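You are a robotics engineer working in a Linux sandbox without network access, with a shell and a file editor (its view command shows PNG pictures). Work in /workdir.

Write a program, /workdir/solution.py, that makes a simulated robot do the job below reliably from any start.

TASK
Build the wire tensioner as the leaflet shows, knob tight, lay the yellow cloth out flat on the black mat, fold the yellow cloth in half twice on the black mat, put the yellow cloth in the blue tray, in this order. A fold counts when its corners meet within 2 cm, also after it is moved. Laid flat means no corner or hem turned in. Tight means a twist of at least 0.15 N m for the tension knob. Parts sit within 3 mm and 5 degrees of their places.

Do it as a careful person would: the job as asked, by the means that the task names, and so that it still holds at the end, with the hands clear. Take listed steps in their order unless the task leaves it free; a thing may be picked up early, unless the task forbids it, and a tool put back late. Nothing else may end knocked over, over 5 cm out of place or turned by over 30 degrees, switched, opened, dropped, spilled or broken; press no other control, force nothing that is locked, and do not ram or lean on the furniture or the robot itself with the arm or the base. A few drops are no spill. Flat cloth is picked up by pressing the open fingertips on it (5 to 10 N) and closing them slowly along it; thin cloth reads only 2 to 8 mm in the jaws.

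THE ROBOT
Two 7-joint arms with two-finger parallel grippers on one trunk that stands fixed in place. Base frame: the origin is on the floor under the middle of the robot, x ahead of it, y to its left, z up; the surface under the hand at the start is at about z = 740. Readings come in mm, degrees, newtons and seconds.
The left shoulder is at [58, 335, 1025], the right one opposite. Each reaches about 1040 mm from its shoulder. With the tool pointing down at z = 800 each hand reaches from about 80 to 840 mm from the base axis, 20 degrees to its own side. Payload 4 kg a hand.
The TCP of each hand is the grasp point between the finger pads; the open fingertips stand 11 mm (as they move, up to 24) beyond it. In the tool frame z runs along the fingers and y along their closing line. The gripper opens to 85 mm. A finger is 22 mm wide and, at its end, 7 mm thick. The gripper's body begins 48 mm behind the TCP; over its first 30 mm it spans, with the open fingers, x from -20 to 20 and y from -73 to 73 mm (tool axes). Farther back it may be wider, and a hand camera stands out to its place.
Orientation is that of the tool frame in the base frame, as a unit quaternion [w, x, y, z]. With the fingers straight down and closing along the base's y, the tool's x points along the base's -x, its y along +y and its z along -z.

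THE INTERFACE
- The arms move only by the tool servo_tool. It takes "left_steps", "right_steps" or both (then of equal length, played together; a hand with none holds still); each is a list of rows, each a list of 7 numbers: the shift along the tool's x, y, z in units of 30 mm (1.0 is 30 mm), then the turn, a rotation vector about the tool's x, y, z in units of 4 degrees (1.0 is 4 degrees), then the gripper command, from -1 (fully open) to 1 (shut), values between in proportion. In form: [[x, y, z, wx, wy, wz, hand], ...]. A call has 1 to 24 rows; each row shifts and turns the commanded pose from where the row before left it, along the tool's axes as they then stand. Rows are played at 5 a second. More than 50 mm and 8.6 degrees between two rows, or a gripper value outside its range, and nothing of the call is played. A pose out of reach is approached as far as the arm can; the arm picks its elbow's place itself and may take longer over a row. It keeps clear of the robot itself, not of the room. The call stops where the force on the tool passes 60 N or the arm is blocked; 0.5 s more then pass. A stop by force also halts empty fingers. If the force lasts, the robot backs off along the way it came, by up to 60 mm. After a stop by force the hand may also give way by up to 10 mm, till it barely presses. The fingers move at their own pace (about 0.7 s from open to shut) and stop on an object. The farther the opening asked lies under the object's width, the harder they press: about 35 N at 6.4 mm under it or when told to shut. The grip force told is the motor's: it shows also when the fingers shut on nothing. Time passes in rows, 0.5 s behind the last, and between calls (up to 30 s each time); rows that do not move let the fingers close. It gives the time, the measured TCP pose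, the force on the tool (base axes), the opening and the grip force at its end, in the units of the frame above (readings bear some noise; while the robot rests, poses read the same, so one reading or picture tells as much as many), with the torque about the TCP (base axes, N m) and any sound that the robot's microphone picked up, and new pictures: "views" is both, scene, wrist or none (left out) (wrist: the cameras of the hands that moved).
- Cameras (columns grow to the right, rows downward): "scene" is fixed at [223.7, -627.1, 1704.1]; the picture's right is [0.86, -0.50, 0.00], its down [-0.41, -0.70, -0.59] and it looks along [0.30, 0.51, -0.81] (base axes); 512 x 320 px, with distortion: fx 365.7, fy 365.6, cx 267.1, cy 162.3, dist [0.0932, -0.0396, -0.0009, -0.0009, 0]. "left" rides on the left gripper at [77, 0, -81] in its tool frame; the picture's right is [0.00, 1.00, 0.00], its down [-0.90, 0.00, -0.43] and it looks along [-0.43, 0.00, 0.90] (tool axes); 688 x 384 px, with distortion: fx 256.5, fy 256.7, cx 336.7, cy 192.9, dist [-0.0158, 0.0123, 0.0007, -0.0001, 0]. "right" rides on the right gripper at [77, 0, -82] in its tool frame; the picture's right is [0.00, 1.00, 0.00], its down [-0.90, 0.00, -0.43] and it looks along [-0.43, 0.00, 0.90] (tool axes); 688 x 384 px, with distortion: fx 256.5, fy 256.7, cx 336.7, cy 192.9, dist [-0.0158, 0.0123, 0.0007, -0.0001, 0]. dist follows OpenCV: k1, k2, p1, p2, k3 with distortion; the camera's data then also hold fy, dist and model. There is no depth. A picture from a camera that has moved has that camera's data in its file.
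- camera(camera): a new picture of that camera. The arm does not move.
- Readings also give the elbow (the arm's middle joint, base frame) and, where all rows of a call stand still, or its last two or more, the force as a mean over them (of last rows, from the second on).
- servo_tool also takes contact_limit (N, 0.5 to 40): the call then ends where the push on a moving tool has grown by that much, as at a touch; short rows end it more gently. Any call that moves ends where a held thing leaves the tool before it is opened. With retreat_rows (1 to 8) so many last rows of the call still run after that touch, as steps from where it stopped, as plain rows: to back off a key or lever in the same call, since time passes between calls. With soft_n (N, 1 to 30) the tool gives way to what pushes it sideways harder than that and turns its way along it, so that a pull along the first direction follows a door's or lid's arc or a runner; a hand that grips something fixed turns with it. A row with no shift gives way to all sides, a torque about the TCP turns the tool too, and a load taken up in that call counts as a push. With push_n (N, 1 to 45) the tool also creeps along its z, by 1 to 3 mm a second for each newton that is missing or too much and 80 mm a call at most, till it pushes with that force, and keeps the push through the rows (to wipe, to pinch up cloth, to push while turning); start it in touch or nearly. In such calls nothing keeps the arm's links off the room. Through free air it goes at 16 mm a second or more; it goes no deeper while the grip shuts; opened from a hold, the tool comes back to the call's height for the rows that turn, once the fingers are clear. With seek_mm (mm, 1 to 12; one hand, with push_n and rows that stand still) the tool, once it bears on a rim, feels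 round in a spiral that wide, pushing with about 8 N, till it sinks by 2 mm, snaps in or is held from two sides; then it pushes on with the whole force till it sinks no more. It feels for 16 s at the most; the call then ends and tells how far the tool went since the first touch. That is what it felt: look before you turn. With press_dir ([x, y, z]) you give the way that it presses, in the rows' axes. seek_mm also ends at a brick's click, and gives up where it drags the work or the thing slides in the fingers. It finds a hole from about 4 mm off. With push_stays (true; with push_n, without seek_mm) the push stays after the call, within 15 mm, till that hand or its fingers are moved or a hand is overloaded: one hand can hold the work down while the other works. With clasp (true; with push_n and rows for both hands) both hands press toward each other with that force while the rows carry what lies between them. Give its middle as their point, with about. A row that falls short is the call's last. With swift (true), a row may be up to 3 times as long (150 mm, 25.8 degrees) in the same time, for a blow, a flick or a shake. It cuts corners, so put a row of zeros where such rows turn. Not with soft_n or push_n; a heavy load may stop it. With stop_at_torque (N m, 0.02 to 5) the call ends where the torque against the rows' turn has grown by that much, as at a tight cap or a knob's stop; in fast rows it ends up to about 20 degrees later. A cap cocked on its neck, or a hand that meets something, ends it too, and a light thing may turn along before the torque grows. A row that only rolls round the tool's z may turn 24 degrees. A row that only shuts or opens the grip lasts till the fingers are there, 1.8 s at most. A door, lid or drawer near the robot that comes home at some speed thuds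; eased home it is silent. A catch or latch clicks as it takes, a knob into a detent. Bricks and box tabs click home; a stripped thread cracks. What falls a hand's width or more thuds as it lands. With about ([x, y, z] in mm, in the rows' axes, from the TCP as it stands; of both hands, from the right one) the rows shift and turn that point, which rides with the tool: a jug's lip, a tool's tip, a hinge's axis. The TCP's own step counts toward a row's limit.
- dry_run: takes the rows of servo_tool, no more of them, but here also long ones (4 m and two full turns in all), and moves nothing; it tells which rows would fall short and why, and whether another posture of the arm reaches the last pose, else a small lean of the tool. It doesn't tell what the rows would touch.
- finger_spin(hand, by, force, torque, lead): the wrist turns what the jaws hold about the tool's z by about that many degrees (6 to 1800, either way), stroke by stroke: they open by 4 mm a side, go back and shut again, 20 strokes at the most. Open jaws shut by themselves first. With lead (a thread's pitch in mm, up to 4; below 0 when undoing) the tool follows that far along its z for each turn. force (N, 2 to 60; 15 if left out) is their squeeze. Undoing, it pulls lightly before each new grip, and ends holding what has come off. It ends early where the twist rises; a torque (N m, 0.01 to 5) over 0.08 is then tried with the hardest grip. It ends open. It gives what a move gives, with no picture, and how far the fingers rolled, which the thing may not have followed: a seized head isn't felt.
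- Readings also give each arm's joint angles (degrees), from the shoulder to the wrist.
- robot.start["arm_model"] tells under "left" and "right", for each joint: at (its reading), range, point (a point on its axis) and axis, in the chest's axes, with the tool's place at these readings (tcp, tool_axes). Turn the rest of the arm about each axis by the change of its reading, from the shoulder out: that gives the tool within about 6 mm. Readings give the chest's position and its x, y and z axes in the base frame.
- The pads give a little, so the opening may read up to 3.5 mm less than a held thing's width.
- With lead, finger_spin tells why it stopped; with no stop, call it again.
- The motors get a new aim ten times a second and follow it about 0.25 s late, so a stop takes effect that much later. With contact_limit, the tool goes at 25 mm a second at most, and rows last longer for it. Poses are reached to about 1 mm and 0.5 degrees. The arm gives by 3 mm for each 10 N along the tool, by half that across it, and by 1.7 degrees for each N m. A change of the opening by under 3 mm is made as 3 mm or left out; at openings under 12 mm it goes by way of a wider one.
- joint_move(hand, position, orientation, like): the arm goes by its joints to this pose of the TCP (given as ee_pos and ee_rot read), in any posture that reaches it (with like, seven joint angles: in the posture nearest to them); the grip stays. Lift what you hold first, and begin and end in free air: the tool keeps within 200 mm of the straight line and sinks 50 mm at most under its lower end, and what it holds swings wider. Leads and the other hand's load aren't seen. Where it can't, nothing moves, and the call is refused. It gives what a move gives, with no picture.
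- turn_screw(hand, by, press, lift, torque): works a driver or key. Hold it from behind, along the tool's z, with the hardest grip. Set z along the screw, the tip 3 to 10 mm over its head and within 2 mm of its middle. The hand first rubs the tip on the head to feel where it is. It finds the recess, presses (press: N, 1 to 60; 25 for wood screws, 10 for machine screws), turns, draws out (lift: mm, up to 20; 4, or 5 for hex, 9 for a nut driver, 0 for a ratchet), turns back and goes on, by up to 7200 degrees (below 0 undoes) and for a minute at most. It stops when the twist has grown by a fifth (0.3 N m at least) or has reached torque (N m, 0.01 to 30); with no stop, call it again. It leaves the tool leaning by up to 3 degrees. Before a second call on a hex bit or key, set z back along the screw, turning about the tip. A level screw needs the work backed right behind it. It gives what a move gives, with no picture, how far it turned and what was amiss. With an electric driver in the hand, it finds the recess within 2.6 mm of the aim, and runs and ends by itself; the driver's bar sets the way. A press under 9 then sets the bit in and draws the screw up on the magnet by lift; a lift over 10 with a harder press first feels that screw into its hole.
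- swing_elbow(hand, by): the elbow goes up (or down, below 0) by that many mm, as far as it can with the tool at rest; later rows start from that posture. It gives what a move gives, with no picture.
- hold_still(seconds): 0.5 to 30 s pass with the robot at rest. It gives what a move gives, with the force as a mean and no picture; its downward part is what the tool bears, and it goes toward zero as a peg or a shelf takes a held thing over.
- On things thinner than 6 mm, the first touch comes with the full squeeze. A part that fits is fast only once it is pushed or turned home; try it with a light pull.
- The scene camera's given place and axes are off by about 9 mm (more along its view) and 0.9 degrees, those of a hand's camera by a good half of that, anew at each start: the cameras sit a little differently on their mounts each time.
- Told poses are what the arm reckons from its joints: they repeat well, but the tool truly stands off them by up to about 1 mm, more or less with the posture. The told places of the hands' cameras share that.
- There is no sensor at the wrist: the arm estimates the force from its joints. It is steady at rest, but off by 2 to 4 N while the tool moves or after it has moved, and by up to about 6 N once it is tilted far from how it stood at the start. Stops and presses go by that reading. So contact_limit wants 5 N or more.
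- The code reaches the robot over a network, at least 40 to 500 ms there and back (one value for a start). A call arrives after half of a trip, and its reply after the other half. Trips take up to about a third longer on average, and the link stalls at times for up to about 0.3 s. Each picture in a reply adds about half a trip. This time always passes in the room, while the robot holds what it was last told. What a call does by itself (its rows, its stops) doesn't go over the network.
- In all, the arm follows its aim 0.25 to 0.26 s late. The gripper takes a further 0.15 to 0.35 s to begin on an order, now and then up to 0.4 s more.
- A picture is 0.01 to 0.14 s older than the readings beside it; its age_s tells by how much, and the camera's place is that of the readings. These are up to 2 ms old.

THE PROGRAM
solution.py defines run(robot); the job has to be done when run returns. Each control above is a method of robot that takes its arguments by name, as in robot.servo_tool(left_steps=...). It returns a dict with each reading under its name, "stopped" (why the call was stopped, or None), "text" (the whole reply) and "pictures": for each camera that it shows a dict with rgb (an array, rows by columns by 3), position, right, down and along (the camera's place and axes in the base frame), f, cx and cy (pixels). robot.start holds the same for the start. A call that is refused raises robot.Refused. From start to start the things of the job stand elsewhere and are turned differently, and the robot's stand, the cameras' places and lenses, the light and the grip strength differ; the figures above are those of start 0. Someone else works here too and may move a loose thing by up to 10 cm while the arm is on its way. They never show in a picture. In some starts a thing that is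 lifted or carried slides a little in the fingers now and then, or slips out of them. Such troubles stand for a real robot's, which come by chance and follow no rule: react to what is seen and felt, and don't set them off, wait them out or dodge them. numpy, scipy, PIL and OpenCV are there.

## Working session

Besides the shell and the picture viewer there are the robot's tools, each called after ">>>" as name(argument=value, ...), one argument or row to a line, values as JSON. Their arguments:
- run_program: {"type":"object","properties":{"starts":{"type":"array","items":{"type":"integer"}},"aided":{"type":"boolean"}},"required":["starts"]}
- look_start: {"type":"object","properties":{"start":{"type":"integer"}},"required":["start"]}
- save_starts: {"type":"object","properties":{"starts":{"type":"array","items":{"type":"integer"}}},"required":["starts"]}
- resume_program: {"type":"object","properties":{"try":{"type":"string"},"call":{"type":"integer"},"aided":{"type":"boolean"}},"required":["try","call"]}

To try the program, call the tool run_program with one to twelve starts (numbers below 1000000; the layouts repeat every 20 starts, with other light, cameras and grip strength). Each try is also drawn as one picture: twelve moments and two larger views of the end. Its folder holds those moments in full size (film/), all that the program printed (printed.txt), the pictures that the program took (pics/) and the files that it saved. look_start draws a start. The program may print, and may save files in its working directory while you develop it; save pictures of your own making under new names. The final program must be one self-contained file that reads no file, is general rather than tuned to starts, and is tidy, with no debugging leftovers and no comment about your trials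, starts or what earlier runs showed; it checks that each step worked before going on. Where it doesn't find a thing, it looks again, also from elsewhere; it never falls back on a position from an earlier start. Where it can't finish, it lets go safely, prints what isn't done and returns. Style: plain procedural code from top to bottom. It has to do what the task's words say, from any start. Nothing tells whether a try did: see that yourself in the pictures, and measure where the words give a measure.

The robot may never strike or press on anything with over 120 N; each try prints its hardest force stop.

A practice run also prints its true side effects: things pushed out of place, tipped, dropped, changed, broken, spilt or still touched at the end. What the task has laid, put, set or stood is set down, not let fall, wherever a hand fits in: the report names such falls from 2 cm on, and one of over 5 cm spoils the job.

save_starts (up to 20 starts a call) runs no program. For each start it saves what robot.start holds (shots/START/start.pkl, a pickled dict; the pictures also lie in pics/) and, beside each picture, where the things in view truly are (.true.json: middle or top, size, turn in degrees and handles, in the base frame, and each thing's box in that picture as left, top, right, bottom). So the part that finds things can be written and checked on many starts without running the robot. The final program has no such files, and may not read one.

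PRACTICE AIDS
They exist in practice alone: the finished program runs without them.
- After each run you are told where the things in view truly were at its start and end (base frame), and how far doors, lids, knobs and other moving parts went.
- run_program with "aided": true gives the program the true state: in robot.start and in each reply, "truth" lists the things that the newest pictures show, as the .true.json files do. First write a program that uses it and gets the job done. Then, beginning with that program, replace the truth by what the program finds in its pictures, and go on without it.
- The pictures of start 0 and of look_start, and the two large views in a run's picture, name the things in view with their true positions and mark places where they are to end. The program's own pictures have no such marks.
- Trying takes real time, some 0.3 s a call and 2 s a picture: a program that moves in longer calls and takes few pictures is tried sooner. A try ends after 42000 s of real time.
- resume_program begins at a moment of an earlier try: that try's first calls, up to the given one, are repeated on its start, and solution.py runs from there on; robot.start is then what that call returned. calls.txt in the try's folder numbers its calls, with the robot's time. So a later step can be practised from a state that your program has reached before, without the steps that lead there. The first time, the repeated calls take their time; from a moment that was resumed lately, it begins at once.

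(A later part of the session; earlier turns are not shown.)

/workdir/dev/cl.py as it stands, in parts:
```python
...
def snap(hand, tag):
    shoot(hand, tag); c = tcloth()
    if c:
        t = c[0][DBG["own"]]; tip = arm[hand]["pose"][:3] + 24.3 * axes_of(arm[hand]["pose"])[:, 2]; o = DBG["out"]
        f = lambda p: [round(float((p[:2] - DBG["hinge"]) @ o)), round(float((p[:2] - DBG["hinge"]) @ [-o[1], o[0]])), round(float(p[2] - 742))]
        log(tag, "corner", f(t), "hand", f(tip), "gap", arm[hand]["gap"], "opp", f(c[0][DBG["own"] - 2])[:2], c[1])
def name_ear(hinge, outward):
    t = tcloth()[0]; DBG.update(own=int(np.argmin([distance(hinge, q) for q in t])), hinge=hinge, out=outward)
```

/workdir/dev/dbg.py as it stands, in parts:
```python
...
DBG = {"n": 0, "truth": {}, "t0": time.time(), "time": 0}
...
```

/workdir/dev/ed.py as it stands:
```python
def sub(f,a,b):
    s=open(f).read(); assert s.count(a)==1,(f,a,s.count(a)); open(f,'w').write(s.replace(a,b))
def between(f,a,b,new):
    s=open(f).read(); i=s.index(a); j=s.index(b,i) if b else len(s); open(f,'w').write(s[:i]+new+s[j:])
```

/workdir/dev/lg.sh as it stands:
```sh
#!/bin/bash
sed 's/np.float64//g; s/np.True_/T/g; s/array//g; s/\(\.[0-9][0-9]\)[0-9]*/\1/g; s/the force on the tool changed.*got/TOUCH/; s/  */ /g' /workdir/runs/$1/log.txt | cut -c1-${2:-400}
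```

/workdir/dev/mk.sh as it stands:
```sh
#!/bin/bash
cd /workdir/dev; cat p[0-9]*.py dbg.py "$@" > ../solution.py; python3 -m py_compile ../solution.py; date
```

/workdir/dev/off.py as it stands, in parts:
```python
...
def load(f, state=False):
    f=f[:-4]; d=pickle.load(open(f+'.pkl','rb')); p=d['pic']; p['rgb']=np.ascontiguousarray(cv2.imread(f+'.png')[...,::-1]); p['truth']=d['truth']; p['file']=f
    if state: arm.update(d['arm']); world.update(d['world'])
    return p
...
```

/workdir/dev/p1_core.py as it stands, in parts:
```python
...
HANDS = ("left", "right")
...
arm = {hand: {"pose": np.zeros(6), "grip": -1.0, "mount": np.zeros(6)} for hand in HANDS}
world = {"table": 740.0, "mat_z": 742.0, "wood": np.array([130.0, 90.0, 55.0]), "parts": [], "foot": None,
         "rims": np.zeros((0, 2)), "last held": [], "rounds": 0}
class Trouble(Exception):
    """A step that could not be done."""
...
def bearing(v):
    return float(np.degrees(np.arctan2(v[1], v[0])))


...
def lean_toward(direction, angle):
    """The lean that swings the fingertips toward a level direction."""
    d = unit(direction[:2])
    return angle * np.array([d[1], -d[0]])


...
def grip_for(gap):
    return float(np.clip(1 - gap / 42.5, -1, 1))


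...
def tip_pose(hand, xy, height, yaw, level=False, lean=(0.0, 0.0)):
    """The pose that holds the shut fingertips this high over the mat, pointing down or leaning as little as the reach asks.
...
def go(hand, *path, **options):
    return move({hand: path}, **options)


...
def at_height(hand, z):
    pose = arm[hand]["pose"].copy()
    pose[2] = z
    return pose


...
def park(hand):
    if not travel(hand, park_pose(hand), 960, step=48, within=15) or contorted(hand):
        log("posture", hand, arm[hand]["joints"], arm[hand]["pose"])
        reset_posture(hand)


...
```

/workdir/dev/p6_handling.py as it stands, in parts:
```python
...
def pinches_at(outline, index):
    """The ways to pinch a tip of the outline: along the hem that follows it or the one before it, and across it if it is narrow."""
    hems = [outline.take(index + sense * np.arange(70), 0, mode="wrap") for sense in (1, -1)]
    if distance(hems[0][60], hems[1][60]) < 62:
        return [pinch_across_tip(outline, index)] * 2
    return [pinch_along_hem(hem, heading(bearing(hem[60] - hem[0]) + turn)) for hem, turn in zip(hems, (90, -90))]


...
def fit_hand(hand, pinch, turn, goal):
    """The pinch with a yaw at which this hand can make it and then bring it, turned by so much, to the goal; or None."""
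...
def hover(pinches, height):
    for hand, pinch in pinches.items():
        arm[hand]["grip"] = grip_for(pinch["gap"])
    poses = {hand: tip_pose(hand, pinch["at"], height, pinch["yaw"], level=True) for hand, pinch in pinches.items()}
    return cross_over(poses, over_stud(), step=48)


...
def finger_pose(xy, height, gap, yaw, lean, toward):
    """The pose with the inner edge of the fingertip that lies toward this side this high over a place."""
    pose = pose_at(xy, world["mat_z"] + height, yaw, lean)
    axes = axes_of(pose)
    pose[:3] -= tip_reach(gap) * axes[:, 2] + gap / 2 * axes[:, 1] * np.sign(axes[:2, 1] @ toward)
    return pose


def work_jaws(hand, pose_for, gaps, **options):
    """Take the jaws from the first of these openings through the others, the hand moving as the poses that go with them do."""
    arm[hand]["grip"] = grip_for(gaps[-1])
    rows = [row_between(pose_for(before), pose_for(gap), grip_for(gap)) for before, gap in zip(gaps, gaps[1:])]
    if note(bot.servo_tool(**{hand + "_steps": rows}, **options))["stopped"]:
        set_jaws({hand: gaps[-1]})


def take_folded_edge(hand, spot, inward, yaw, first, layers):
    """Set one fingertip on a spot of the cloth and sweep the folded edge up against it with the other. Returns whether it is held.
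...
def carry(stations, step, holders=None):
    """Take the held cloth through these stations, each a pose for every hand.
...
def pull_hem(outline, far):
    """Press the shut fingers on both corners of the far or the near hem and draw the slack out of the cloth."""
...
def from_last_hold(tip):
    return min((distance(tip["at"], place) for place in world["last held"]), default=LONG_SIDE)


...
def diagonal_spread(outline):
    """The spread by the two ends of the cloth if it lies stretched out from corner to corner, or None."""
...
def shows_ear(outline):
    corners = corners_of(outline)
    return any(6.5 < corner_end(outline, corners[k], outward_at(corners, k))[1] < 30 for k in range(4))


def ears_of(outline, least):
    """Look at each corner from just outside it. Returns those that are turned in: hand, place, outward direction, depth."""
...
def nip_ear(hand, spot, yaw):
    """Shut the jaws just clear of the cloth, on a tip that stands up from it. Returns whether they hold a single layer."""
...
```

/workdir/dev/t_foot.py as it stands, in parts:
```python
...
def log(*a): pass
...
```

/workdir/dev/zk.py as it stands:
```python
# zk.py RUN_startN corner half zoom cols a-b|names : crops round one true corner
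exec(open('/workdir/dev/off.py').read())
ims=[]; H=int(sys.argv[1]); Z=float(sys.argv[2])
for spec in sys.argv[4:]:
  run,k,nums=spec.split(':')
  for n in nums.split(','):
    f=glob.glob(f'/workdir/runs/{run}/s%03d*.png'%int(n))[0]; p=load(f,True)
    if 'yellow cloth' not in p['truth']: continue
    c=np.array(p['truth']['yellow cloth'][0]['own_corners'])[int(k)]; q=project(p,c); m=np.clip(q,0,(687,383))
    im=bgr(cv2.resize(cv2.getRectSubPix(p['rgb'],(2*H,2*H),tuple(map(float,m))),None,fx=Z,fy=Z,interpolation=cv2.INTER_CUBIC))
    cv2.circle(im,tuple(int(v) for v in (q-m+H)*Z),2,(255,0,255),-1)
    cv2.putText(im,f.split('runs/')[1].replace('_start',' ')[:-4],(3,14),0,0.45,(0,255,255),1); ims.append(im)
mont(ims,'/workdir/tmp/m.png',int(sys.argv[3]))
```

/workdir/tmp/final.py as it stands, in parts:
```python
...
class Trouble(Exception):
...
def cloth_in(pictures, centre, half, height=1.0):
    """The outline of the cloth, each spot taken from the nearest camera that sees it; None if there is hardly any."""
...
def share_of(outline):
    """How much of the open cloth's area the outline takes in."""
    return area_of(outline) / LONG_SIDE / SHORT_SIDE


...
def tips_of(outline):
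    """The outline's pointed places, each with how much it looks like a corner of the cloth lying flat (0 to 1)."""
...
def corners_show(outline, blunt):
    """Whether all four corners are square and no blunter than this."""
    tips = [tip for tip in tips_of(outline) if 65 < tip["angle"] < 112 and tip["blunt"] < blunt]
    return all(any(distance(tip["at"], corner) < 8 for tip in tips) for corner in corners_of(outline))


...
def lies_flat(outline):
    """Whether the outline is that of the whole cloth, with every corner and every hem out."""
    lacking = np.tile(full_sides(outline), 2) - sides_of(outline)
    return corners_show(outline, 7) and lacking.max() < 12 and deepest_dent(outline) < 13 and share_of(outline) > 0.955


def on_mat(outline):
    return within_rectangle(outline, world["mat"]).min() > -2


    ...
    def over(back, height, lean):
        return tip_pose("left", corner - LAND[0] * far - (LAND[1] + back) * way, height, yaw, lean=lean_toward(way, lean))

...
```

>>> resume_program(
  try="107_start104",
  call=68,
  aided=true,
)

```text
start 104: the program ran to its end; ended at 221 s after 42 calls; force stops 0; side effects: none; picture: runs/109_start104/film.png
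truly, at the start (base frame, mm): tensioner foot middle [450.0, -151.0, 793.0], turned -47.0 degrees; pressure disc middle [615.0, -355.0, 744.0], turned 159.0 degrees; felt pad middle [322.0, -369.0, 745.0], turned 55.0 degrees; felt pad middle [251.0, -208.0, 745.0], turned -72.0 degrees; pressure disc middle [372.0, -280.0, 744.0], turned -3.0 degrees; buffer sleeve middle [503.0, -319.0, 751.0], turned 49.0 degrees; thrust collar middle [314.0, -231.0, 744.0], turned -3.0 degrees; tension knob middle [620.0, -211.0, 748.0], turned 51.0 degrees; yellow cloth middle [699.0, 408.0, 760.0], its own corners [[774.0, 438.0, 781.0], [691.0, 517.0, 745.0], [601.0, 392.0, 776.0], [690.0, 315.0, 745.0]], 25% lying open; black mat top [445.0, 100.0, 742.0], turned -90.0 degrees; tray top [350.0, 457.0, 744.0], turned -91.0 degrees; white tub middle [699.0, 410.0, 760.0], turned -127.0 degrees; blue tray middle [350.0, 457.0, 752.0], turned -91.0 degrees
truly, at the end (base frame, mm): tensioner foot middle [450.0, -151.0, 793.0], turned -47.0 degrees; pressure disc middle [615.0, -355.0, 744.0], turned 159.0 degrees; felt pad middle [322.0, -369.0, 745.0], turned 55.0 degrees; felt pad middle [251.0, -208.0, 745.0], turned -72.0 degrees; pressure disc middle [372.0, -280.0, 744.0], turned -3.0 degrees; buffer sleeve middle [503.0, -319.0, 751.0], turned 49.0 degrees; thrust collar middle [314.0, -231.0, 744.0], turned -3.0 degrees; tension knob middle [620.0, -211.0, 748.0], turned 51.0 degrees; yellow cloth middle [544.0, 192.0, 747.0], its own corners [[382.0, 344.0, 741.0], [403.0, 56.0, 743.0], [679.0, 50.0, 741.0], [579.0, 230.0, 744.0]], 73% lying open; black mat top [445.0, 100.0, 742.0], turned -90.0 degrees; tray top [350.0, 457.0, 744.0], turned -91.0 degrees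; blue tray middle [350.0, 457.0, 752.0], turned -91.0 degrees; white tub middle [699.0, 410.0, 760.0], turned -127.0 degrees
```

```bash
cd /workdir/dev; ./lg.sh 109_start104 170
```

```text
[136|171|s2] VIEW [[318, 257, 743], [284, -34, 743], [616, -35, 743], [593, 243, 743]] 0.97 763.0 [85.1, 85.1]
[139|173|s3] corner 2 own 3 missing 13.6 in 13 z 0
[144|176|s5] corner 3 own 0 missing 9.4 in -1 z 0
[144|176|s6] corner 0 own 1 missing 1.3 in -1 z 0
[159|188|s6] nip 0.0
[169|201|s6] !! stopped in row 16 (left hand): the held thing left the tool; the commanded pose is now the measured one
[170|205|s6] edge 1.7
[170|207|s8] taken corner [-17, 1, 1] hand [-19, 0, 2] gap 1.7 opp [-428, 18] 0.96
[176|220|s9] opened corner [-104, 2, 3] hand [-130, 0, 3] gap 37.5 opp [-428, 18] 0.88
[200|267|s9] nip 2.0
[200|268|s10] nipped corner [-123, 5, 7] hand [-140, 0, 5] gap 2.0 opp [-425, 18] 0.86
[208|284|s11] risen corner [-33, 4, 2] hand [22, 0, 36] gap 45.1 opp [-280, 0] 0.73
[212|287|s13] VIEW [[382, 344, 741], [403, 56, 743], [679, 50, 741], [579, 230, 744]] 0.73 775.0 [85.1, 85.1]
[216|289|s14] corner 2 own 3 missing 20.1 in 65 z 1
[216|290|s15] corner 1 own 2 missing 8.9 in 1 z -2
[220|293|s17] corner 0 own 1 missing 1.2 in -0 z 0
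```

```bash
cd /workdir/dev; python3 zk.py 90 2.3 3 109_start104:3:8,9,10 107_start104:3:31,34,39; awk '$2>168' ../runs/109_start104/calls.txt | head -12
```

```text
89 169.0 s servo_tool
90 170.3 s servo_tool
91 170.5 s camera
92 170.8 s camera
93 174.2 s servo_tool
94 175.7 s servo_tool
95 175.9 s camera
96 199.8 s servo_tool
97 200.0 s camera
98 204.6 s servo_tool
99 206.1 s servo_tool
100 207.6 s servo_tool
```

View /workdir/tmp/m.png

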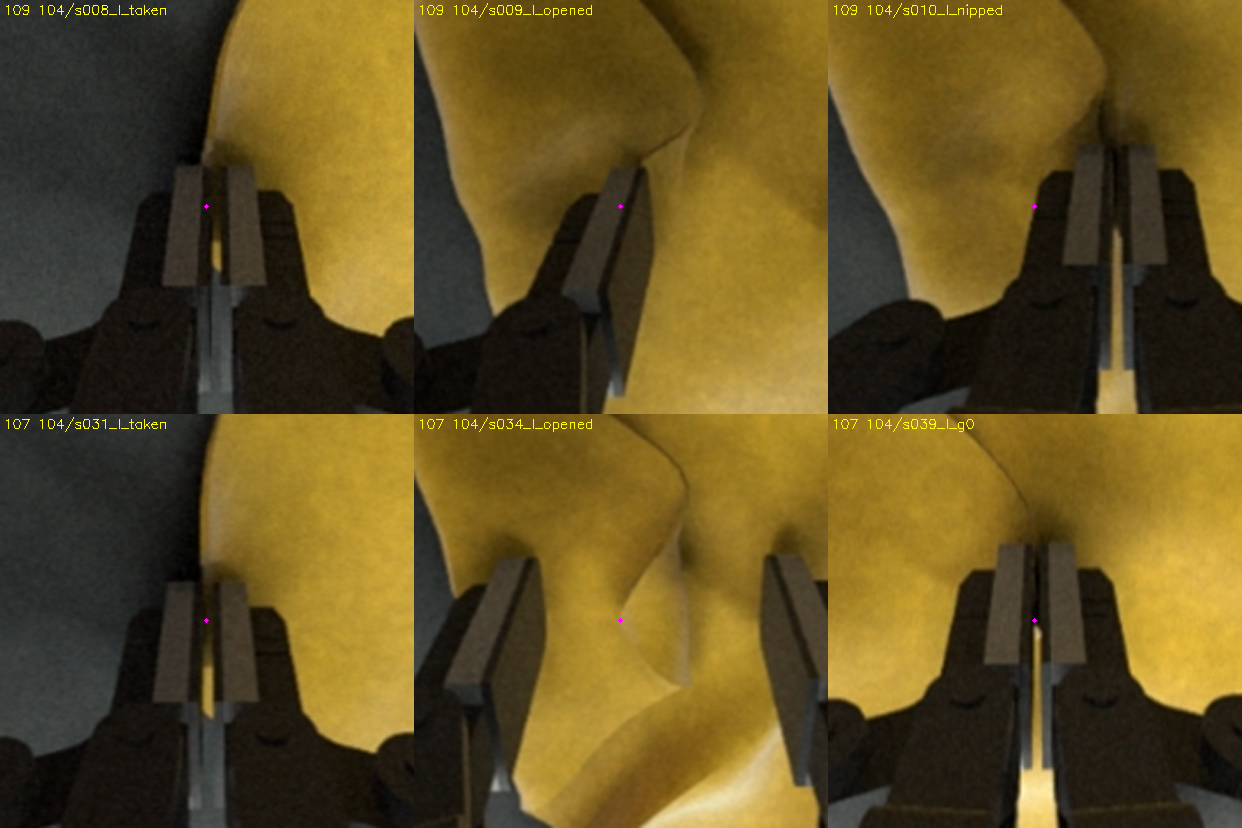

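```bash
cd /workdir/dev; python3 - <<'EOF'
from ed import *
f='p6_handling.py'
between(f,'def nip_ear','def lay_flat','''def nip_ear(hand, spot, yaw, height, rise):
    """Shut the jaws just clear of the cloth, on a tip that stands up from it, and rise toward the end. Returns their opening."""
    arm[hand]["grip"], low = grip_for(56), tip_pose(hand, spot, height, yaw, level=True)
    go(hand, tip_pose(hand, spot, 40, yaw, level=True))
    go(hand, low, step=8, within=0.8)
    snap(hand, "down")
    work_jaws(hand, lambda gap: low + (0, 0, rise * max(1 - gap / 18, 0), 0, 0, 0), [*np.linspace(56, 0, 13), 0, 0])
    log("nip", arm[hand]["gap"]); snap(hand, "nipped")
    return arm[hand]["gap"]


def bend_back(hand, hinge, outward, depth, underneath):
    """Straighten a corner's tip that stays turned in, by bending it as far the other way.

    A tip that lies underneath is first brought to the top by turning the whole corner over."""
    pinch = fit_hand(hand, {"at": hinge, "line": bearing(outward), "gap": 56}, 0, hinge - 165 * outward)
    park(HANDS[hand == "left"])
    if pinch is None or not hover({hand: pinch}, 40):
        log("no room for ear")
        return
    yaw = pinch["yaw"]
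    name_ear(hinge, outward)

    def along(*stations):
        carry([{hand: tip_pose(hand, hinge - back * outward, height, yaw, height < 10, lean_toward(outward, lean))}
               for back, height, lean in stations], 10)

    def let_fall(toward):
        work_jaws(hand, lambda gap: finger_pose(hinge, 0, gap, yaw, arm[hand]["pose"][4:], -toward), [0, 15, 30, 45, 45])
        go(hand, at_height(hand, arm[hand]["pose"][2] + 35), step=10)
        snap(hand, "risen")

    if not underneath and 0.6 < nip_ear(hand, hinge, yaw, 3.5, 0) < 2.1:
        along((10, 25, 0), (45, 42, 0), (85, 20, 0), (92, 6, 0))
        along((80, 28, 0), (45, 42, -10), (16, 28, -25))
    if underneath and take_folded_edge(hand, hinge - (depth + 10) * outward, -outward, yaw, depth + 24, 1):
        along((depth + 25, 30, 0), (depth + 70, 42, 0), (depth + 128, 8, 0))
        let_fall(-outward)
        if nip_ear(hand, hinge - (2 * depth + 137) * outward, yaw, 5.5, 3.5) > 0.6:
            along((135, 38, 0), (70, 50, 0), (8, 20, 0), (0, 4, 0))
    let_fall(outward)


''')
between(f,'        ears = ears_of(outline, 9.5','        stalls = 0 if','''        ears = ears_of(outline, 9.5 if pulls else 6.5) if share > 0.87 and (lies_flat(outline) or shows_ear(outline)) else []
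        if ears and bends < 6 and not (pulls and bends % 2):
            for ear in ears:
                bend_back(*ear, bends % 2)
            bends, pulls = bends + 1, pulls or [False, True] * (bends % 2)
            continue
        if not ears and lies_flat(outline) and on_mat(outline):
            return outline
        if share > 0.8 and pulls and (ears or corners_show(outline, 9)):
            log("pull", pulls)
            pull_hem(outline, pulls.pop())
            continue
''')
EOF
sed -n '/^def lay_flat/,$p' p6_handling.py; sed -n '/^def tip_reach/,/^def grip_for/p' p1_core.py
```

```text
def lay_flat():
    """Work the cloth open on the mat till it lies flat. Returns its outline.

    Draped from a corner it shows the opposite one; spread by both it is a triangle; spread by a hem it opens."""
    best_share, stalls, drapes, bends, triangle, pulls = 0.0, 0, 0, 0, False, []
    while world["rounds"] < ROUNDS:
        world["rounds"] += 1
        outline = look_at_mat()
        tlog("VIEW")
        if outline is None or np.mean(within_rectangle(outline, world["mat"]) > -25) < 0.5:
            fetch_cloth()
            continue
        share = share_of(outline)
        if share > 0.8: log("true", *flatness())
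        ears = ears_of(outline, 9.5 if pulls else 6.5) if share > 0.87 and (lies_flat(outline) or shows_ear(outline)) else []
        if ears and bends < 6 and not (pulls and bends % 2):
            for ear in ears:
                bend_back(*ear, bends % 2)
            bends, pulls = bends + 1, pulls or [False, True] * (bends % 2)
            continue
        if not ears and lies_flat(outline) and on_mat(outline):
            return outline
        if share > 0.8 and pulls and (ears or corners_show(outline, 9)):
            log("pull", pulls)
            pull_hem(outline, pulls.pop())
            continue
        stalls = 0 if share > best_share + 0.02 else stalls + 1
        best_share = max(best_share, share)
        tips = tips_of(outline)
        hem = hem_spread(outline, tips, stalls)
        diagonal = None if triangle or share > 0.6 else diagonal_spread(outline)
        least = 0.03 if triangle or share > 0.6 else 0.6 if diagonal else 0.4
        job = hem if hem and hem["score"] > least else diagonal
        log("choice", round(share, 2), stalls, hem and round(hem["score"], 2), bool(diagonal), job and (job is hem, round(job["turn"]), job["way"], job["depth"], job["ridges"]))
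        if job and stalls < (6 if share > 0.8 else 3):
            triangle, bends, pulls = spread(job), 0, [job["way"] < 0, job["way"] > 0]
            continue
        if not drape_by_tip(outline, tips, drapes % 4 // 3):
            fetch_cloth()
        best_share, stalls, drapes, triangle, pulls = 0.0, 0, drapes + 1, False, []
    raise Trouble("the cloth does not lie flat")
def tip_reach(gap):
    """How far the fingertips stand beyond the TCP at this opening."""
    return float(np.interp(gap, [0, 17, 25, 34, 42, 55, 68, 85], [24.3, 24.5, 24.2, 23.3, 22.5, 20.1, 17, 11]))


def grip_for(gap):
```

```bash
cd /workdir/dev; python3 - <<'EOF'
from ed import *
f='p6_handling.py'
sub(f,'not (pulls and bends % 2):','not (bends % 2 and pulls and share < 0.985):')
sub(f,'pulls or [False, True] * (bends % 2)','pulls or [False, True]')
EOF
cat > c48.py <<'EOF'
CAP = 2300
_look, _lies = look_at_mat, lies_in_tray
def look_at_mat():
    if DBG["time"] > CAP: raise Trouble("time cap")
    return _look()
def lies_in_tray():
    good = _lies(); log("GOOD" if good else "BAD")
    return good and DBG["time"] > CAP - 450
EOF
./mk.sh cl.py c48.py; python3 strip.py; cat > t2.py <<'EOF'
exec(open('/workdir/dev/off.py').read())
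import re
def log(*a): pass
for d in sorted(glob.glob('/workdir/runs/10[45]_*')):
    L=open(d+'/log.txt').read().split('\n')
    for l in L:
        m=re.match(r'\[\d+\|\d+\|s(\d+)\] choice .*',l)
        if not m or not (l.endswith('None') or '(False' in l): continue
        n=int(m[1]); P=[load(glob.glob(d+'/s%03d*.png'%k)[0],True) for k in (n-1,n)]
        if 'look_at' not in P[0]['file'] or 'yellow cloth' not in P[0]['truth']: continue
        o=cloth_in(P,world['mat']['middle'],330); C=np.array(P[0]['truth']['yellow cloth'][0]['own_corners'])[:,:2]
        if not world['last held']: world['last held']=[np.array([min(world["mat"]["middle"][0] + 20, 560), world["mat"]["middle"][1] - 150])]
        nm=lambda i:'%d:%d%s'%(np.linalg.norm(C-o[i],axis=1).argmin(),np.linalg.norm(C-o[i],axis=1).min(),'h' if pinches_at(o,i)[0]['share']==1 else 'x')
        if l.endswith('None'):
            if share_of(o)<0.33: continue
            t=sorted(tips_of(o), key=lambda tip: -tip["score"] * from_last_hold(tip) ** 6)[0]; print('T',nm(t['index']),end=' ')
        else:
            a=np.linalg.norm(o[::3,None]-o[None,::3],axis=-1); e=3*np.array(np.unravel_index(a.argmax(),a.shape)); print('D(%s,%s)%s'%(nm(e[0]),nm(e[1]),'' if diagonal_spread(o) else 'NONE'),end=' ')
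    print('|',d[-3:])
EOF
python3 t2.py
```

```text
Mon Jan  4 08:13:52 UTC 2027
undefined: []
unused: []
long lines: [222, 877, 1513, 1909, 2017, 2088, 2135] lines 2242
D(2:1h,0:0h) | t87
T 0:0h D(3:138h,0:1h) D(3:123h,0:5x) T 2:119h D(0:3x,2:1x) | t89
D(2:49h,0:2h) D(2:55h,0:3h) D(3:2h,1:0h) | t90
D(2:4h,0:0h) T 3:46h D(2:1h,0:4x) | t91
T 0:143h D(2:4h,0:1x) | t92
D(0:31x,2:3x) | t93
T 0:0h D(2:3x,0:2x) T 0:14x D(2:7h,0:9x) | t94
D(2:25h,0:1h) T 0:118h D(2:1h,0:9x) D(0:1h,2:9x) D(0:7h,2:1x) | t95
T 0:1h D(3:1h,1:2x) | t96
T 0:88h T 2:28h D(0:3h,2:22x) | t97
D(2:2h,0:2h) D(1:4h,2:68h) | t98
D(2:2x,0:0h) D(2:10x,0:1h) D(2:7h,0:5x) | t99
T 0:1h D(2:5h,0:4x) T 1:3h D(3:3h,1:1x) D(0:8h,2:4x) | 100
T 2:57h D(0:1h,2:56h) | 101
| 102
| 103
D(0:1h,2:79h) | 104
| 105
T 2:0h D(2:2h,0:3x) D(2:1h,0:2x) | 106
D(2:24x,0:1x) T 1:2h D(2:2h,0:4x) D(0:11h,2:4x) T 2:64h D(0:5x,2:8h) T 2:9x D(0:13h,2:8x) D(0:3x,2:6x) T 0:5x D(2:44h,0:5x) | 107
D(2:3h,0:3h) T 3:115h T 0:2h D(2:5x,0:2x) | 108
D(2:11h,0:0x) D(2:6x,0:1x) | 109
T 0:2h T 3:0h D(1:1h,3:1x) | 110
T 0:1h D(3:0h,1:2x) | 111
```

>>> run_program(
  starts=[112,113,114,115,116,117,118,119,120,121,122,123],
  aided=true,
)

```text
start 112: the program ran to its end; ended at 2382 s after 1041 calls; force stops 0; side effects: none; picture: runs/110_start112/film.png
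truly, at the start (base frame, mm): tensioner foot middle [411.0, -223.0, 791.0], turned -16.0 degrees; pressure disc middle [368.0, -351.0, 744.0], turned -94.0 degrees; felt pad middle [426.0, -445.0, 745.0], turned -41.0 degrees; felt pad middle [451.0, -339.0, 745.0], turned -40.0 degrees; pressure disc middle [633.0, -401.0, 744.0], turned -124.0 degrees; buffer sleeve middle [563.0, -366.0, 751.0], turned 67.0 degrees; thrust collar middle [556.0, -221.0, 744.0], turned -55.0 degrees; tension knob middle [513.0, -309.0, 748.0], turned 173.0 degrees; yellow cloth middle [759.0, 366.0, 760.0], its own corners [[760.0, 447.0, 781.0], [656.0, 399.0, 745.0], [736.0, 269.0, 776.0], [841.0, 322.0, 745.0]], 25% lying open; black mat top [495.0, 50.0, 742.0], turned -90.0 degrees; tray top [417.0, 417.0, 744.0], turned -96.0 degrees; blue tray middle [417.0, 417.0, 752.0], turned -96.0 degrees; tensioner leaflet middle [862.0, -350.0, 873.0], turned -89.0 degrees
truly, at the end (base frame, mm): tensioner foot middle [413.0, -226.0, 791.0], turned -17.0 degrees; pressure disc middle [413.0, -226.0, 794.0], turned -111.0 degrees; tension knob middle [413.0, -226.0, 837.0], turned 133.0 degrees; yellow cloth middle [361.0, 194.0, 742.0], its own corners [[560.0, 286.0, 741.0], [430.0, 46.0, 745.0], [230.0, 181.0, 645.0], [311.0, 257.0, 754.0]], 51% lying open; black mat top [495.0, 50.0, 742.0], turned -90.0 degrees; tray top [417.0, 418.0, 744.0], turned -96.0 degrees; blue tray middle [417.0, 418.0, 752.0], turned -96.0 degrees
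Not done: lay the cloth out flat, fold the cloth twice, put the cloth in the tray (time cap).

start 113: the program ran to its end; ended at 2312 s after 1058 calls; force stops 0; side effects: none; picture: runs/110_start113/film.png
truly, at the start (base frame, mm): tensioner foot middle [551.0, -277.0, 791.0], turned 122.0 degrees; pressure disc middle [424.0, -169.0, 744.0], turned 81.0 degrees; felt pad middle [355.0, -140.0, 745.0], turned -130.0 degrees; felt pad middle [510.0, -389.0, 745.0], turned 39.0 degrees; pressure disc middle [271.0, -157.0, 744.0], turned 4.0 degrees; buffer sleeve middle [372.0, -198.0, 751.0], turned 7.0 degrees; thrust collar middle [437.0, -300.0, 744.0], turned -31.0 degrees; tension knob middle [420.0, -361.0, 748.0], turned -113.0 degrees; yellow cloth middle [720.0, 406.0, 760.0], its own corners [[746.0, 483.0, 781.0], [632.0, 470.0, 745.0], [669.0, 321.0, 776.0], [785.0, 338.0, 745.0]], 24% lying open; black mat top [445.0, 100.0, 742.0], turned -90.0 degrees; tray top [371.0, 449.0, 744.0], turned -98.0 degrees; blue tray middle [371.0, 449.0, 752.0], turned -98.0 degrees
truly, at the end (base frame, mm): tensioner foot middle [551.0, -275.0, 791.0], turned 121.0 degrees; pressure disc middle [551.0, -275.0, 794.0], turned 43.0 degrees; felt pad middle [551.0, -275.0, 775.0], turned -132.0 degrees; felt pad middle [551.0, -275.0, 785.0], turned 42.0 degrees; pressure disc middle [551.0, -275.0, 766.0], turned 7.0 degrees; buffer sleeve middle [551.0, -275.0, 809.0], turned 10.0 degrees; tension knob middle [551.0, -275.0, 837.0], turned -157.0 degrees; yellow cloth middle [534.0, 13.0, 749.0], its own corners [[383.0, -89.0, 745.0], [602.0, -62.0, 743.0], [659.0, 181.0, 741.0], [385.0, 100.0, 743.0]], 59% lying open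; black mat top [445.0, 100.0, 742.0], turned -90.0 degrees; tray top [370.0, 451.0, 744.0], turned -98.0 degrees; blue tray middle [370.0, 451.0, 752.0], turned -98.0 degrees
Not done: lay the cloth out flat, fold the cloth twice, put the cloth in the tray (time cap).

start 114: the program ran to its end; ended at 2320 s after 1193 calls; force stops 0; side effects: none; picture: runs/110_start114/film.png
truly, at the start (base frame, mm): tensioner foot middle [469.0, -342.0, 791.0], turned -137.0 degrees; pressure disc middle [577.0, -414.0, 744.0], turned 88.0 degrees; felt pad middle [513.0, -531.0, 745.0], turned 113.0 degrees; felt pad middle [735.0, -361.0, 745.0], turned 47.0 degrees; pressure disc middle [594.0, -339.0, 744.0], turned -137.0 degrees; buffer sleeve middle [679.0, -408.0, 751.0], turned -51.0 degrees; thrust collar middle [675.0, -245.0, 744.0], turned 8.0 degrees; tension knob middle [735.0, -263.0, 748.0], turned -120.0 degrees; yellow cloth middle [756.0, 369.0, 760.0], its own corners [[794.0, 441.0, 781.0], [679.0, 446.0, 745.0], [692.0, 293.0, 776.0], [810.0, 292.0, 745.0]], 25% lying open; black mat top [595.0, 0.0, 742.0], turned -90.0 degrees; tray top [526.0, 374.0, 744.0], turned -86.0 degrees
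truly, at the end (base frame, mm): tensioner foot middle [472.0, -341.0, 791.0], turned -147.0 degrees; pressure disc middle [472.0, -342.0, 794.0], turned 81.0 degrees; felt pad middle [472.0, -341.0, 775.0], turned 108.0 degrees; pressure disc middle [472.0, -342.0, 766.0], turned -137.0 degrees; tension knob middle [472.0, -341.0, 837.0], turned -173.0 degrees; yellow cloth middle [533.0, 369.0, 753.0], its own corners [[485.0, 282.0, 745.0], [490.0, 282.0, 746.0], [476.0, 278.0, 750.0], [492.0, 281.0, 753.0]], 26% lying open; black mat top [595.0, 0.0, 742.0], turned -90.0 degrees; tray top [523.0, 370.0, 744.0], turned -85.0 degrees; blue tray middle [523.0, 370.0, 752.0], turned -85.0 degrees

start 115: the program ran to its end; ended at 2345 s after 1061 calls; force stops 0; side effects: none; picture: runs/110_start115/film.png
truly, at the start (base frame, mm): tensioner foot middle [311.0, -273.0, 793.0], turned -67.0 degrees; pressure disc middle [297.0, -438.0, 744.0], turned 42.0 degrees; felt pad middle [401.0, -449.0, 745.0], turned 71.0 degrees; felt pad middle [575.0, -293.0, 745.0], turned -100.0 degrees; pressure disc middle [495.0, -333.0, 744.0], turned -114.0 degrees; buffer sleeve middle [505.0, -233.0, 751.0], turned -129.0 degrees; thrust collar middle [410.0, -293.0, 744.0], turned -27.0 degrees; tension knob middle [604.0, -419.0, 748.0], turned 144.0 degrees; yellow cloth middle [691.0, 329.0, 760.0], its own corners [[744.0, 391.0, 781.0], [634.0, 421.0, 745.0], [612.0, 269.0, 776.0], [727.0, 243.0, 745.0]], 24% lying open; black mat top [445.0, 0.0, 742.0], turned -90.0 degrees; tray top [378.0, 378.0, 744.0], turned -87.0 degrees; tensioner leaflet middle [777.0, -443.0, 873.0], turned -97.0 degrees; blue tray middle [378.0, 378.0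, 752.0], turned -87.0 degrees
truly, at the end (base frame, mm): tensioner foot middle [310.0, -272.0, 793.0], turned -62.0 degrees; pressure disc middle [310.0, -272.0, 767.0], turned 43.0 degrees; felt pad middle [310.0, -272.0, 776.0], turned 75.0 degrees; pressure disc middle [310.0, -272.0, 795.0], turned -107.0 degrees; tension knob middle [310.0, -272.0, 838.0], turned 98.0 degrees; yellow cloth middle [559.0, 39.0, 751.0], its own corners [[551.0, -179.0, 745.0], [435.0, -42.0, 743.0], [561.0, 183.0, 758.0], [501.0, 113.0, 743.0]], 37% lying open; black mat top [445.0, 0.0, 742.0], turned -90.0 degrees; tray top [377.0, 377.0, 744.0], turned -87.0 degrees; blue tray middle [377.0, 377.0, 752.0], turned -87.0 degrees; white tub middle [690.0, 330.0, 760.0], turned -99.0 degrees
Not done: lay the cloth out flat, fold the cloth twice, put the cloth in the tray (time cap).

start 116: the program ran to its end; ended at 299 s after 217 calls; force stops 0; side effects: none; picture: runs/110_start116/film.png
truly, at the start (base frame, mm): tensioner foot middle [290.0, -242.0, 793.0], turned -170.0 degrees; pressure disc middle [613.0, -270.0, 744.0], turned 158.0 degrees; felt pad middle [445.0, -384.0, 745.0], turned -32.0 degrees; felt pad middle [276.0, -416.0, 745.0], turned 69.0 degrees; pressure disc middle [490.0, -249.0, 744.0], turned 120.0 degrees; buffer sleeve middle [577.0, -331.0, 751.0], turned 101.0 degrees; thrust collar middle [549.0, -277.0, 744.0], turned -5.0 degrees; tension knob middle [386.0, -297.0, 748.0], turned 92.0 degrees; yellow cloth middle [632.0, 363.0, 760.0], its own corners [[704.0, 399.0, 781.0], [615.0, 470.0, 745.0], [536.0, 339.0, 776.0], [630.0, 269.0, 745.0]], 25% lying open; black mat top [445.0, 0.0, 742.0],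 turned -90.0 degrees; tray top [358.0, 389.0, 744.0], turned -95.0 degrees; blue tray middle [358.0, 389.0, 752.0], turned -95.0 degrees; white tub middle [631.0, 364.0, 760.0], turned -122.0 degrees
truly, at the end (base frame, mm): tensioner foot middle [290.0, -242.0, 793.0], turned -170.0 degrees; pressure disc middle [613.0, -270.0, 744.0], turned 158.0 degrees; felt pad middle [445.0, -384.0, 745.0], turned -32.0 degrees; pressure disc middle [290.0, -241.0, 767.0], turned 112.0 degrees; buffer sleeve middle [577.0, -331.0, 751.0], turned 101.0 degrees; thrust collar middle [549.0, -277.0, 744.0], turned -5.0 degrees; tension knob middle [386.0, -297.0, 748.0], turned 92.0 degrees; yellow cloth middle [632.0, 363.0, 760.0], its own corners [[704.0, 399.0, 781.0], [615.0, 470.0, 745.0], [536.0, 339.0, 776.0], [630.0, 269.0, 745.0]], 25% lying open; black mat top [445.0, 0.0, 742.0], turned -90.0 degrees; tray top [358.0, 389.0, 744.0], turned -95.0 degrees; blue tray middle [358.0, 389.0, 752.0], turned -95.0 degrees; white tub middle [631.0, 364.0, 760.0], turned -122.0 degrees
Not done: build the tensioner, lay the cloth out flat, fold the cloth twice, put the cloth in the tray (the felt pad could not be found and picked up).

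start 117: the program ran to its end; ended at 2325 s after 992 calls; force stops 0; side effects: none; picture: runs/110_start117/film.png
truly, at the start (base frame, mm): tensioner foot middle [304.0, -254.0, 793.0], turned -117.0 degrees; pressure disc middle [509.0, -240.0, 744.0], turned 166.0 degrees; felt pad middle [461.0, -403.0, 745.0], turned 151.0 degrees; felt pad middle [374.0, -502.0, 745.0], turned 114.0 degrees; pressure disc middle [359.0, -368.0, 744.0], turned 151.0 degrees; buffer sleeve middle [528.0, -341.0, 751.0], turned -96.0 degrees; thrust collar middle [570.0, -413.0, 744.0], turned -173.0 degrees; tension knob middle [478.0, -315.0, 748.0], turned -139.0 degrees; yellow cloth middle [632.0, 329.0, 760.0], its own corners [[674.0, 398.0, 781.0], [561.0, 411.0, 745.0], [564.0, 257.0, 776.0], [681.0, 249.0, 745.0]], 24% lying open; black mat top [445.0, 0.0, 742.0], turned -90.0 degrees; tray top [356.0, 356.0, 744.0], turned -87.0 degrees; blue tray middle [356.0, 356.0, 752.0], turned -87.0 degrees; white tub middle [631.0, 330.0, 760.0], turned -90.0 degrees; tensioner leaflet middle [795.0, -451.0, 873.0], turned -83.0 degrees
truly, at the end (base frame, mm): tensioner foot middle [304.0, -254.0, 793.0], turned -117.0 degrees; pressure disc middle [304.0, -254.0, 795.0], turned 169.0 degrees; pressure disc middle [304.0, -253.0, 767.0], turned 155.0 degrees; buffer sleeve middle [304.0, -254.0, 810.0], turned -45.0 degrees; tension knob middle [304.0, -255.0, 838.0], turned -168.0 degrees; yellow cloth middle [453.0, 13.0, 744.0], its own corners [[304.0, 193.0, 743.0], [601.0, 172.0, 747.0], [594.0, -158.0, 743.0], [317.0, -126.0, 743.0]], 98% lying open; tray top [356.0, 356.0, 744.0], turned -87.0 degrees; blue tray middle [356.0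, 356.0, 752.0], turned -87.0 degrees; white tub middle [631.0, 330.0, 760.0], turned -90.0 degrees
Not done: lay the cloth out flat, fold the cloth twice, put the cloth in the tray (time cap).

start 118: the program ran to its end; ended at 2317 s after 1130 calls; force stops 0; side effects: none; picture: runs/110_start118/film.png
truly, at the start (base frame, mm): tensioner foot middle [370.0, -182.0, 791.0], turned 68.0 degrees; pressure disc middle [404.0, -379.0, 744.0], turned 67.0 degrees; felt pad middle [647.0, -147.0, 745.0], turned -157.0 degrees; felt pad middle [656.0, -221.0, 745.0], turned 103.0 degrees; pressure disc middle [505.0, -141.0, 744.0], turned -20.0 degrees; buffer sleeve middle [511.0, -238.0, 751.0], turned -123.0 degrees; thrust collar middle [559.0, -203.0, 744.0], turned 25.0 degrees; tension knob middle [510.0, -309.0, 748.0], turned -134.0 degrees; yellow cloth middle [691.0, 430.0, 760.0], its own corners [[734.0, 499.0, 781.0], [621.0, 513.0, 745.0], [622.0, 360.0, 776.0], [739.0, 350.0, 745.0]], 25% lying open; black mat top [495.0, 100.0, 742.0], turned -90.0 degrees; tray top [417.0, 484.0, 744.0], turned -91.0 degrees; blue tray middle [417.0, 484.0, 752.0], turned -91.0 degrees; white tub middle [690.0, 431.0, 760.0], turned -91.0 degrees
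truly, at the end (base frame, mm): tensioner foot middle [372.0, -181.0, 791.0], turned 68.0 degrees; yellow cloth middle [573.0, 139.0, 751.0], its own corners [[575.0, -72.0, 743.0], [474.0, 123.0, 743.0], [605.0, 262.0, 773.0], [488.0, 192.0, 743.0]], 44% lying open; black mat top [495.0, 100.0, 742.0], turned -90.0 degrees; tray top [416.0, 482.0, 744.0], turned -91.0 degrees; blue tray middle [416.0, 482.0, 752.0], turned -91.0 degrees; white tub middle [688.0, 432.0, 760.0], turned -91.0 degrees
Not done: lay the cloth out flat, fold the cloth twice, put the cloth in the tray (time cap).

start 119: the program ran to its end; ended at 2324 s after 1080 calls; force stops 0; side effects: none; picture: runs/110_start119/film.png
truly, at the start (base frame, mm): tensioner foot middle [384.0, -288.0, 791.0], turned -42.0 degrees; pressure disc middle [331.0, -391.0, 744.0], turned 88.0 degrees; felt pad middle [546.0, -353.0, 745.0], turned -71.0 degrees; felt pad middle [337.0, -467.0, 745.0], turned -81.0 degrees; pressure disc middle [633.0, -472.0, 744.0], turned 1.0 degrees; buffer sleeve middle [452.0, -411.0, 751.0], turned -80.0 degrees; thrust collar middle [487.0, -337.0, 744.0], turned -123.0 degrees; tension knob middle [501.0, -258.0, 748.0], turned 170.0 degrees; yellow cloth middle [621.0, 359.0, 760.0], its own corners [[642.0, 438.0, 781.0], [530.0, 418.0, 745.0], [576.0, 271.0, 776.0], [690.0, 296.0, 745.0]], 24% lying open; black mat top [445.0, 0.0, 742.0], turned -90.0 degrees; tray top [368.0, 369.0, 744.0], turned -86.0 degrees; tensioner leaflet middle [799.0, -282.0, 873.0], turned -83.0 degrees; blue tray middle [368.0, 369.0, 752.0], turned -86.0 degrees; white tub middle [620.0, 360.0, 760.0], turned -73.0 degrees
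truly, at the end (base frame, mm): tensioner foot middle [383.0, -288.0, 791.0], turned -42.0 degrees; pressure disc middle [383.0, -288.0, 794.0], turned 87.0 degrees; pressure disc middle [383.0, -287.0, 766.0], turned 2.0 degrees; tension knob middle [383.0, -288.0, 837.0], turned 124.0 degrees; yellow cloth middle [435.0, 42.0, 744.0], its own corners [[615.0, 158.0, 743.0], [558.0, -110.0, 743.0], [247.0, -74.0, 750.0], [312.0, 216.0, 743.0]], 97% lying open; black mat top [445.0, 0.0, 742.0], turned -90.0 degrees; tray top [368.0, 369.0, 744.0], turned -86.0 degrees; blue tray middle [368.0, 369.0, 752.0], turned -86.0 degrees; white tub middle [618.0, 360.0, 760.0], turned -74.0 degrees
Not done: lay the cloth out flat, fold the cloth twice, put the cloth in the tray (time cap).

start 120: the program ran to its end; ended at 2359 s after 1131 calls; force stops 0; side effects: none; picture: runs/110_start120/film.png
truly, at the start (base frame, mm): tensioner foot middle [398.0, -181.0, 791.0], turned -71.0 degrees; pressure disc middle [688.0, -153.0, 744.0], turned 79.0 degrees; felt pad middle [470.0, -303.0, 745.0], turned 131.0 degrees; felt pad middle [611.0, -285.0, 745.0], turned 156.0 degrees; pressure disc middle [634.0, -407.0, 744.0], turned 159.0 degrees; buffer sleeve middle [743.0, -267.0, 751.0], turned 164.0 degrees; thrust collar middle [453.0, -411.0, 744.0], turned 44.0 degrees; tension knob middle [607.0, -191.0, 748.0], turned -126.0 degrees; yellow cloth middle [811.0, 379.0, 760.0], its own corners [[813.0, 460.0, 781.0], [708.0, 413.0, 745.0], [788.0, 282.0, 776.0], [894.0, 334.0, 745.0]], 25% lying open; black mat top [545.0, 100.0, 742.0], turned -90.0 degrees; tray top [470.0, 471.0, 744.0], turned -89.0 degrees; blue tray middle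 [470.0, 471.0, 752.0], turned -89.0 degrees
truly, at the end (base frame, mm): tensioner foot middle [394.0, -187.0, 791.0], turned -73.0 degrees; pressure disc middle [394.0, -187.0, 794.0], turned 154.0 degrees; tension knob middle [394.0, -187.0, 837.0], turned -159.0 degrees; yellow cloth middle [498.0, 28.0, 747.0], its own corners [[606.0, 33.0, 748.0], [603.0, 30.0, 743.0], [605.0, 10.0, 748.0], [603.0, 13.0, 745.0]], 28% lying open; black mat top [545.0, 100.0, 742.0], turned -90.0 degrees; tray top [470.0, 470.0, 744.0], turned -89.0 degrees; blue tray middle [470.0, 470.0, 752.0], turned -89.0 degrees
Not done: lay the cloth out flat, fold the cloth twice, put the cloth in the tray (time cap).

start 121: the program ran to its end; ended at 1972 s after 1070 calls; force stops 0; side effects: none; picture: runs/110_start121/film.png
truly, at the start (base frame, mm): tensioner foot middle [402.0, -233.0, 791.0], turned -157.0 degrees; pressure disc middle [393.0, -350.0, 744.0], turned 137.0 degrees; felt pad middle [288.0, -354.0, 745.0], turned 46.0 degrees; felt pad middle [550.0, -394.0, 745.0], turned 79.0 degrees; pressure disc middle [550.0, -464.0, 744.0], turned 156.0 degrees; buffer sleeve middle [527.0, -237.0, 751.0], turned 157.0 degrees; thrust collar middle [288.0, -413.0, 744.0], turned -134.0 degrees; tension knob middle [431.0, -470.0, 748.0], turned 67.0 degrees; yellow cloth middle [593.0, 425.0, 760.0], its own corners [[636.0, 494.0, 781.0], [523.0, 507.0, 745.0], [524.0, 354.0, 776.0], [641.0, 344.0, 745.0]], 24% lying open; black mat top [445.0, 50.0, 742.0], turned -90.0 degrees; tray top [377.0, 417.0, 744.0], turned -89.0 degrees; blue tray middle [377.0, 417.0, 752.0], turned -89.0 degrees; white tub middle [592.0, 426.0, 760.0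], turned -90.0 degrees
truly, at the end (base frame, mm): tensioner foot middle [403.0, -232.0, 791.0], turned -156.0 degrees; pressure disc middle [403.0, -232.0, 794.0], turned -96.0 degrees; tension knob middle [403.0, -232.0, 837.0], turned 23.0 degrees; yellow cloth middle [378.0, 429.0, 752.0], its own corners [[311.0, 341.0, 747.0], [323.0, 345.0, 751.0], [330.0, 342.0, 748.0], [330.0, 339.0, 750.0]], 26% lying open; tray top [376.0, 418.0, 744.0], turned -90.0 degrees; blue tray middle [376.0, 418.0, 752.0], turned -90.0 degrees; white tub middle [590.0, 426.0, 760.0], turned -91.0 degrees

start 122: the program ran to its end; ended at 1975 s after 973 calls; force stops 0; side effects: none; picture: runs/110_start122/film.png
truly, at the start (base frame, mm): tensioner foot middle [730.0, -352.0, 791.0], turned -84.0 degrees; pressure disc middle [566.0, -306.0, 744.0], turned -170.0 degrees; felt pad middle [549.0, -450.0, 745.0], turned -151.0 degrees; felt pad middle [720.0, -216.0, 745.0], turned -149.0 degrees; pressure disc middle [447.0, -293.0, 744.0], turned -89.0 degrees; buffer sleeve middle [615.0, -361.0, 751.0], turned -172.0 degrees; thrust collar middle [632.0, -200.0, 744.0], turned -26.0 degrees; tension knob middle [371.0, -294.0, 748.0], turned -21.0 degrees; yellow cloth middle [722.0, 377.0, 760.0], its own corners [[750.0, 453.0, 781.0], [636.0, 443.0, 745.0], [668.0, 293.0, 776.0], [785.0, 308.0, 745.0]], 25% lying open; black mat top [545.0, 50.0, 742.0], turned -90.0 degrees; tray top [473.0, 447.0, 744.0], turned -84.0 degrees; blue tray middle [473.0, 447.0, 752.0], turned -84.0 degrees; white tub middle [720.0, 378.0, 760.0], turned -79.0 degrees
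truly, at the end (base frame, mm): tensioner foot middle [732.0, -350.0, 791.0], turned -84.0 degrees; pressure disc middle [732.0, -350.0, 766.0], turned 178.0 degrees; felt pad middle [732.0, -350.0, 775.0], turned -159.0 degrees; felt pad middle [732.0, -350.0, 785.0], turned -154.0 degrees; pressure disc middle [733.0, -350.0, 794.0], turned -94.0 degrees; buffer sleeve middle [733.0, -350.0, 809.0], turned 171.0 degrees; thrust collar middle [732.0, -350.0, 824.0], turned -34.0 degrees; tension knob middle [732.0, -350.0, 837.0], turned -78.0 degrees; yellow cloth middle [473.0, 452.0, 751.0], its own corners [[426.0, 355.0, 745.0], [433.0, 360.0, 745.0], [432.0, 363.0, 752.0], [430.0, 361.0, 748.0]], 26% lying open; black mat top [545.0, 50.0, 742.0], turned -90.0 degrees; tray top [471.0, 442.0, 744.0], turned -84.0 degrees; blue tray middle [471.0, 442.0, 752.0], turned -84.0 degrees

start 123: the program ran to its end; ended at 2322 s after 1066 calls; force stops 0; side effects: none; picture: runs/110_start123/film.png
truly, at the start (base frame, mm): tensioner foot middle [490.0, -413.0, 791.0], turned -176.0 degrees; pressure disc middle [415.0, -210.0, 744.0], turned -37.0 degrees; felt pad middle [583.0, -259.0, 745.0], turned -68.0 degrees; felt pad middle [514.0, -241.0, 745.0], turned 12.0 degrees; pressure disc middle [647.0, -254.0, 744.0], turned 130.0 degrees; buffer sleeve middle [655.0, -356.0, 751.0], turned -46.0 degrees; thrust collar middle [652.0, -477.0, 744.0], turned 154.0 degrees; tension knob middle [749.0, -205.0, 748.0], turned -91.0 degrees; yellow cloth middle [859.0, 369.0, 760.0], its own corners [[889.0, 444.0, 781.0], [775.0, 437.0, 745.0], [804.0, 286.0, 776.0], [921.0, 298.0, 745.0]], 24% lying open; black mat top [595.0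, 50.0, 742.0], turned -90.0 degrees; tray top [522.0, 398.0, 744.0], turned -91.0 degrees; blue tray middle [522.0, 398.0, 752.0], turned -91.0 degrees
truly, at the end (base frame, mm): tensioner foot middle [492.0, -413.0, 791.0], turned -175.0 degrees; pressure disc middle [492.0, -413.0, 794.0], turned -33.0 degrees; felt pad middle [492.0, -413.0, 775.0], turned -64.0 degrees; felt pad middle [492.0, -413.0, 785.0], turned 19.0 degrees; pressure disc middle [492.0, -413.0, 766.0], turned 141.0 degrees; buffer sleeve middle [492.0, -413.0, 809.0], turned -41.0 degrees; tension knob middle [492.0, -413.0, 837.0], turned -124.0 degrees; yellow cloth middle [551.0, 82.0, 752.0], its own corners [[570.0, 30.0, 743.0], [352.0, 18.0, 741.0], [563.0, 47.0, 745.0], [673.0, 199.0, 745.0]], 50% lying open; black mat top [595.0, 50.0, 742.0], turned -90.0 degrees; tray top [522.0, 398.0, 744.0], turned -91.0 degrees; blue tray middle [522.0, 398.0, 752.0], turned -91.0 degrees
Not done: lay the cloth out flat, fold the cloth twice, put the cloth in the tray (time cap).
```

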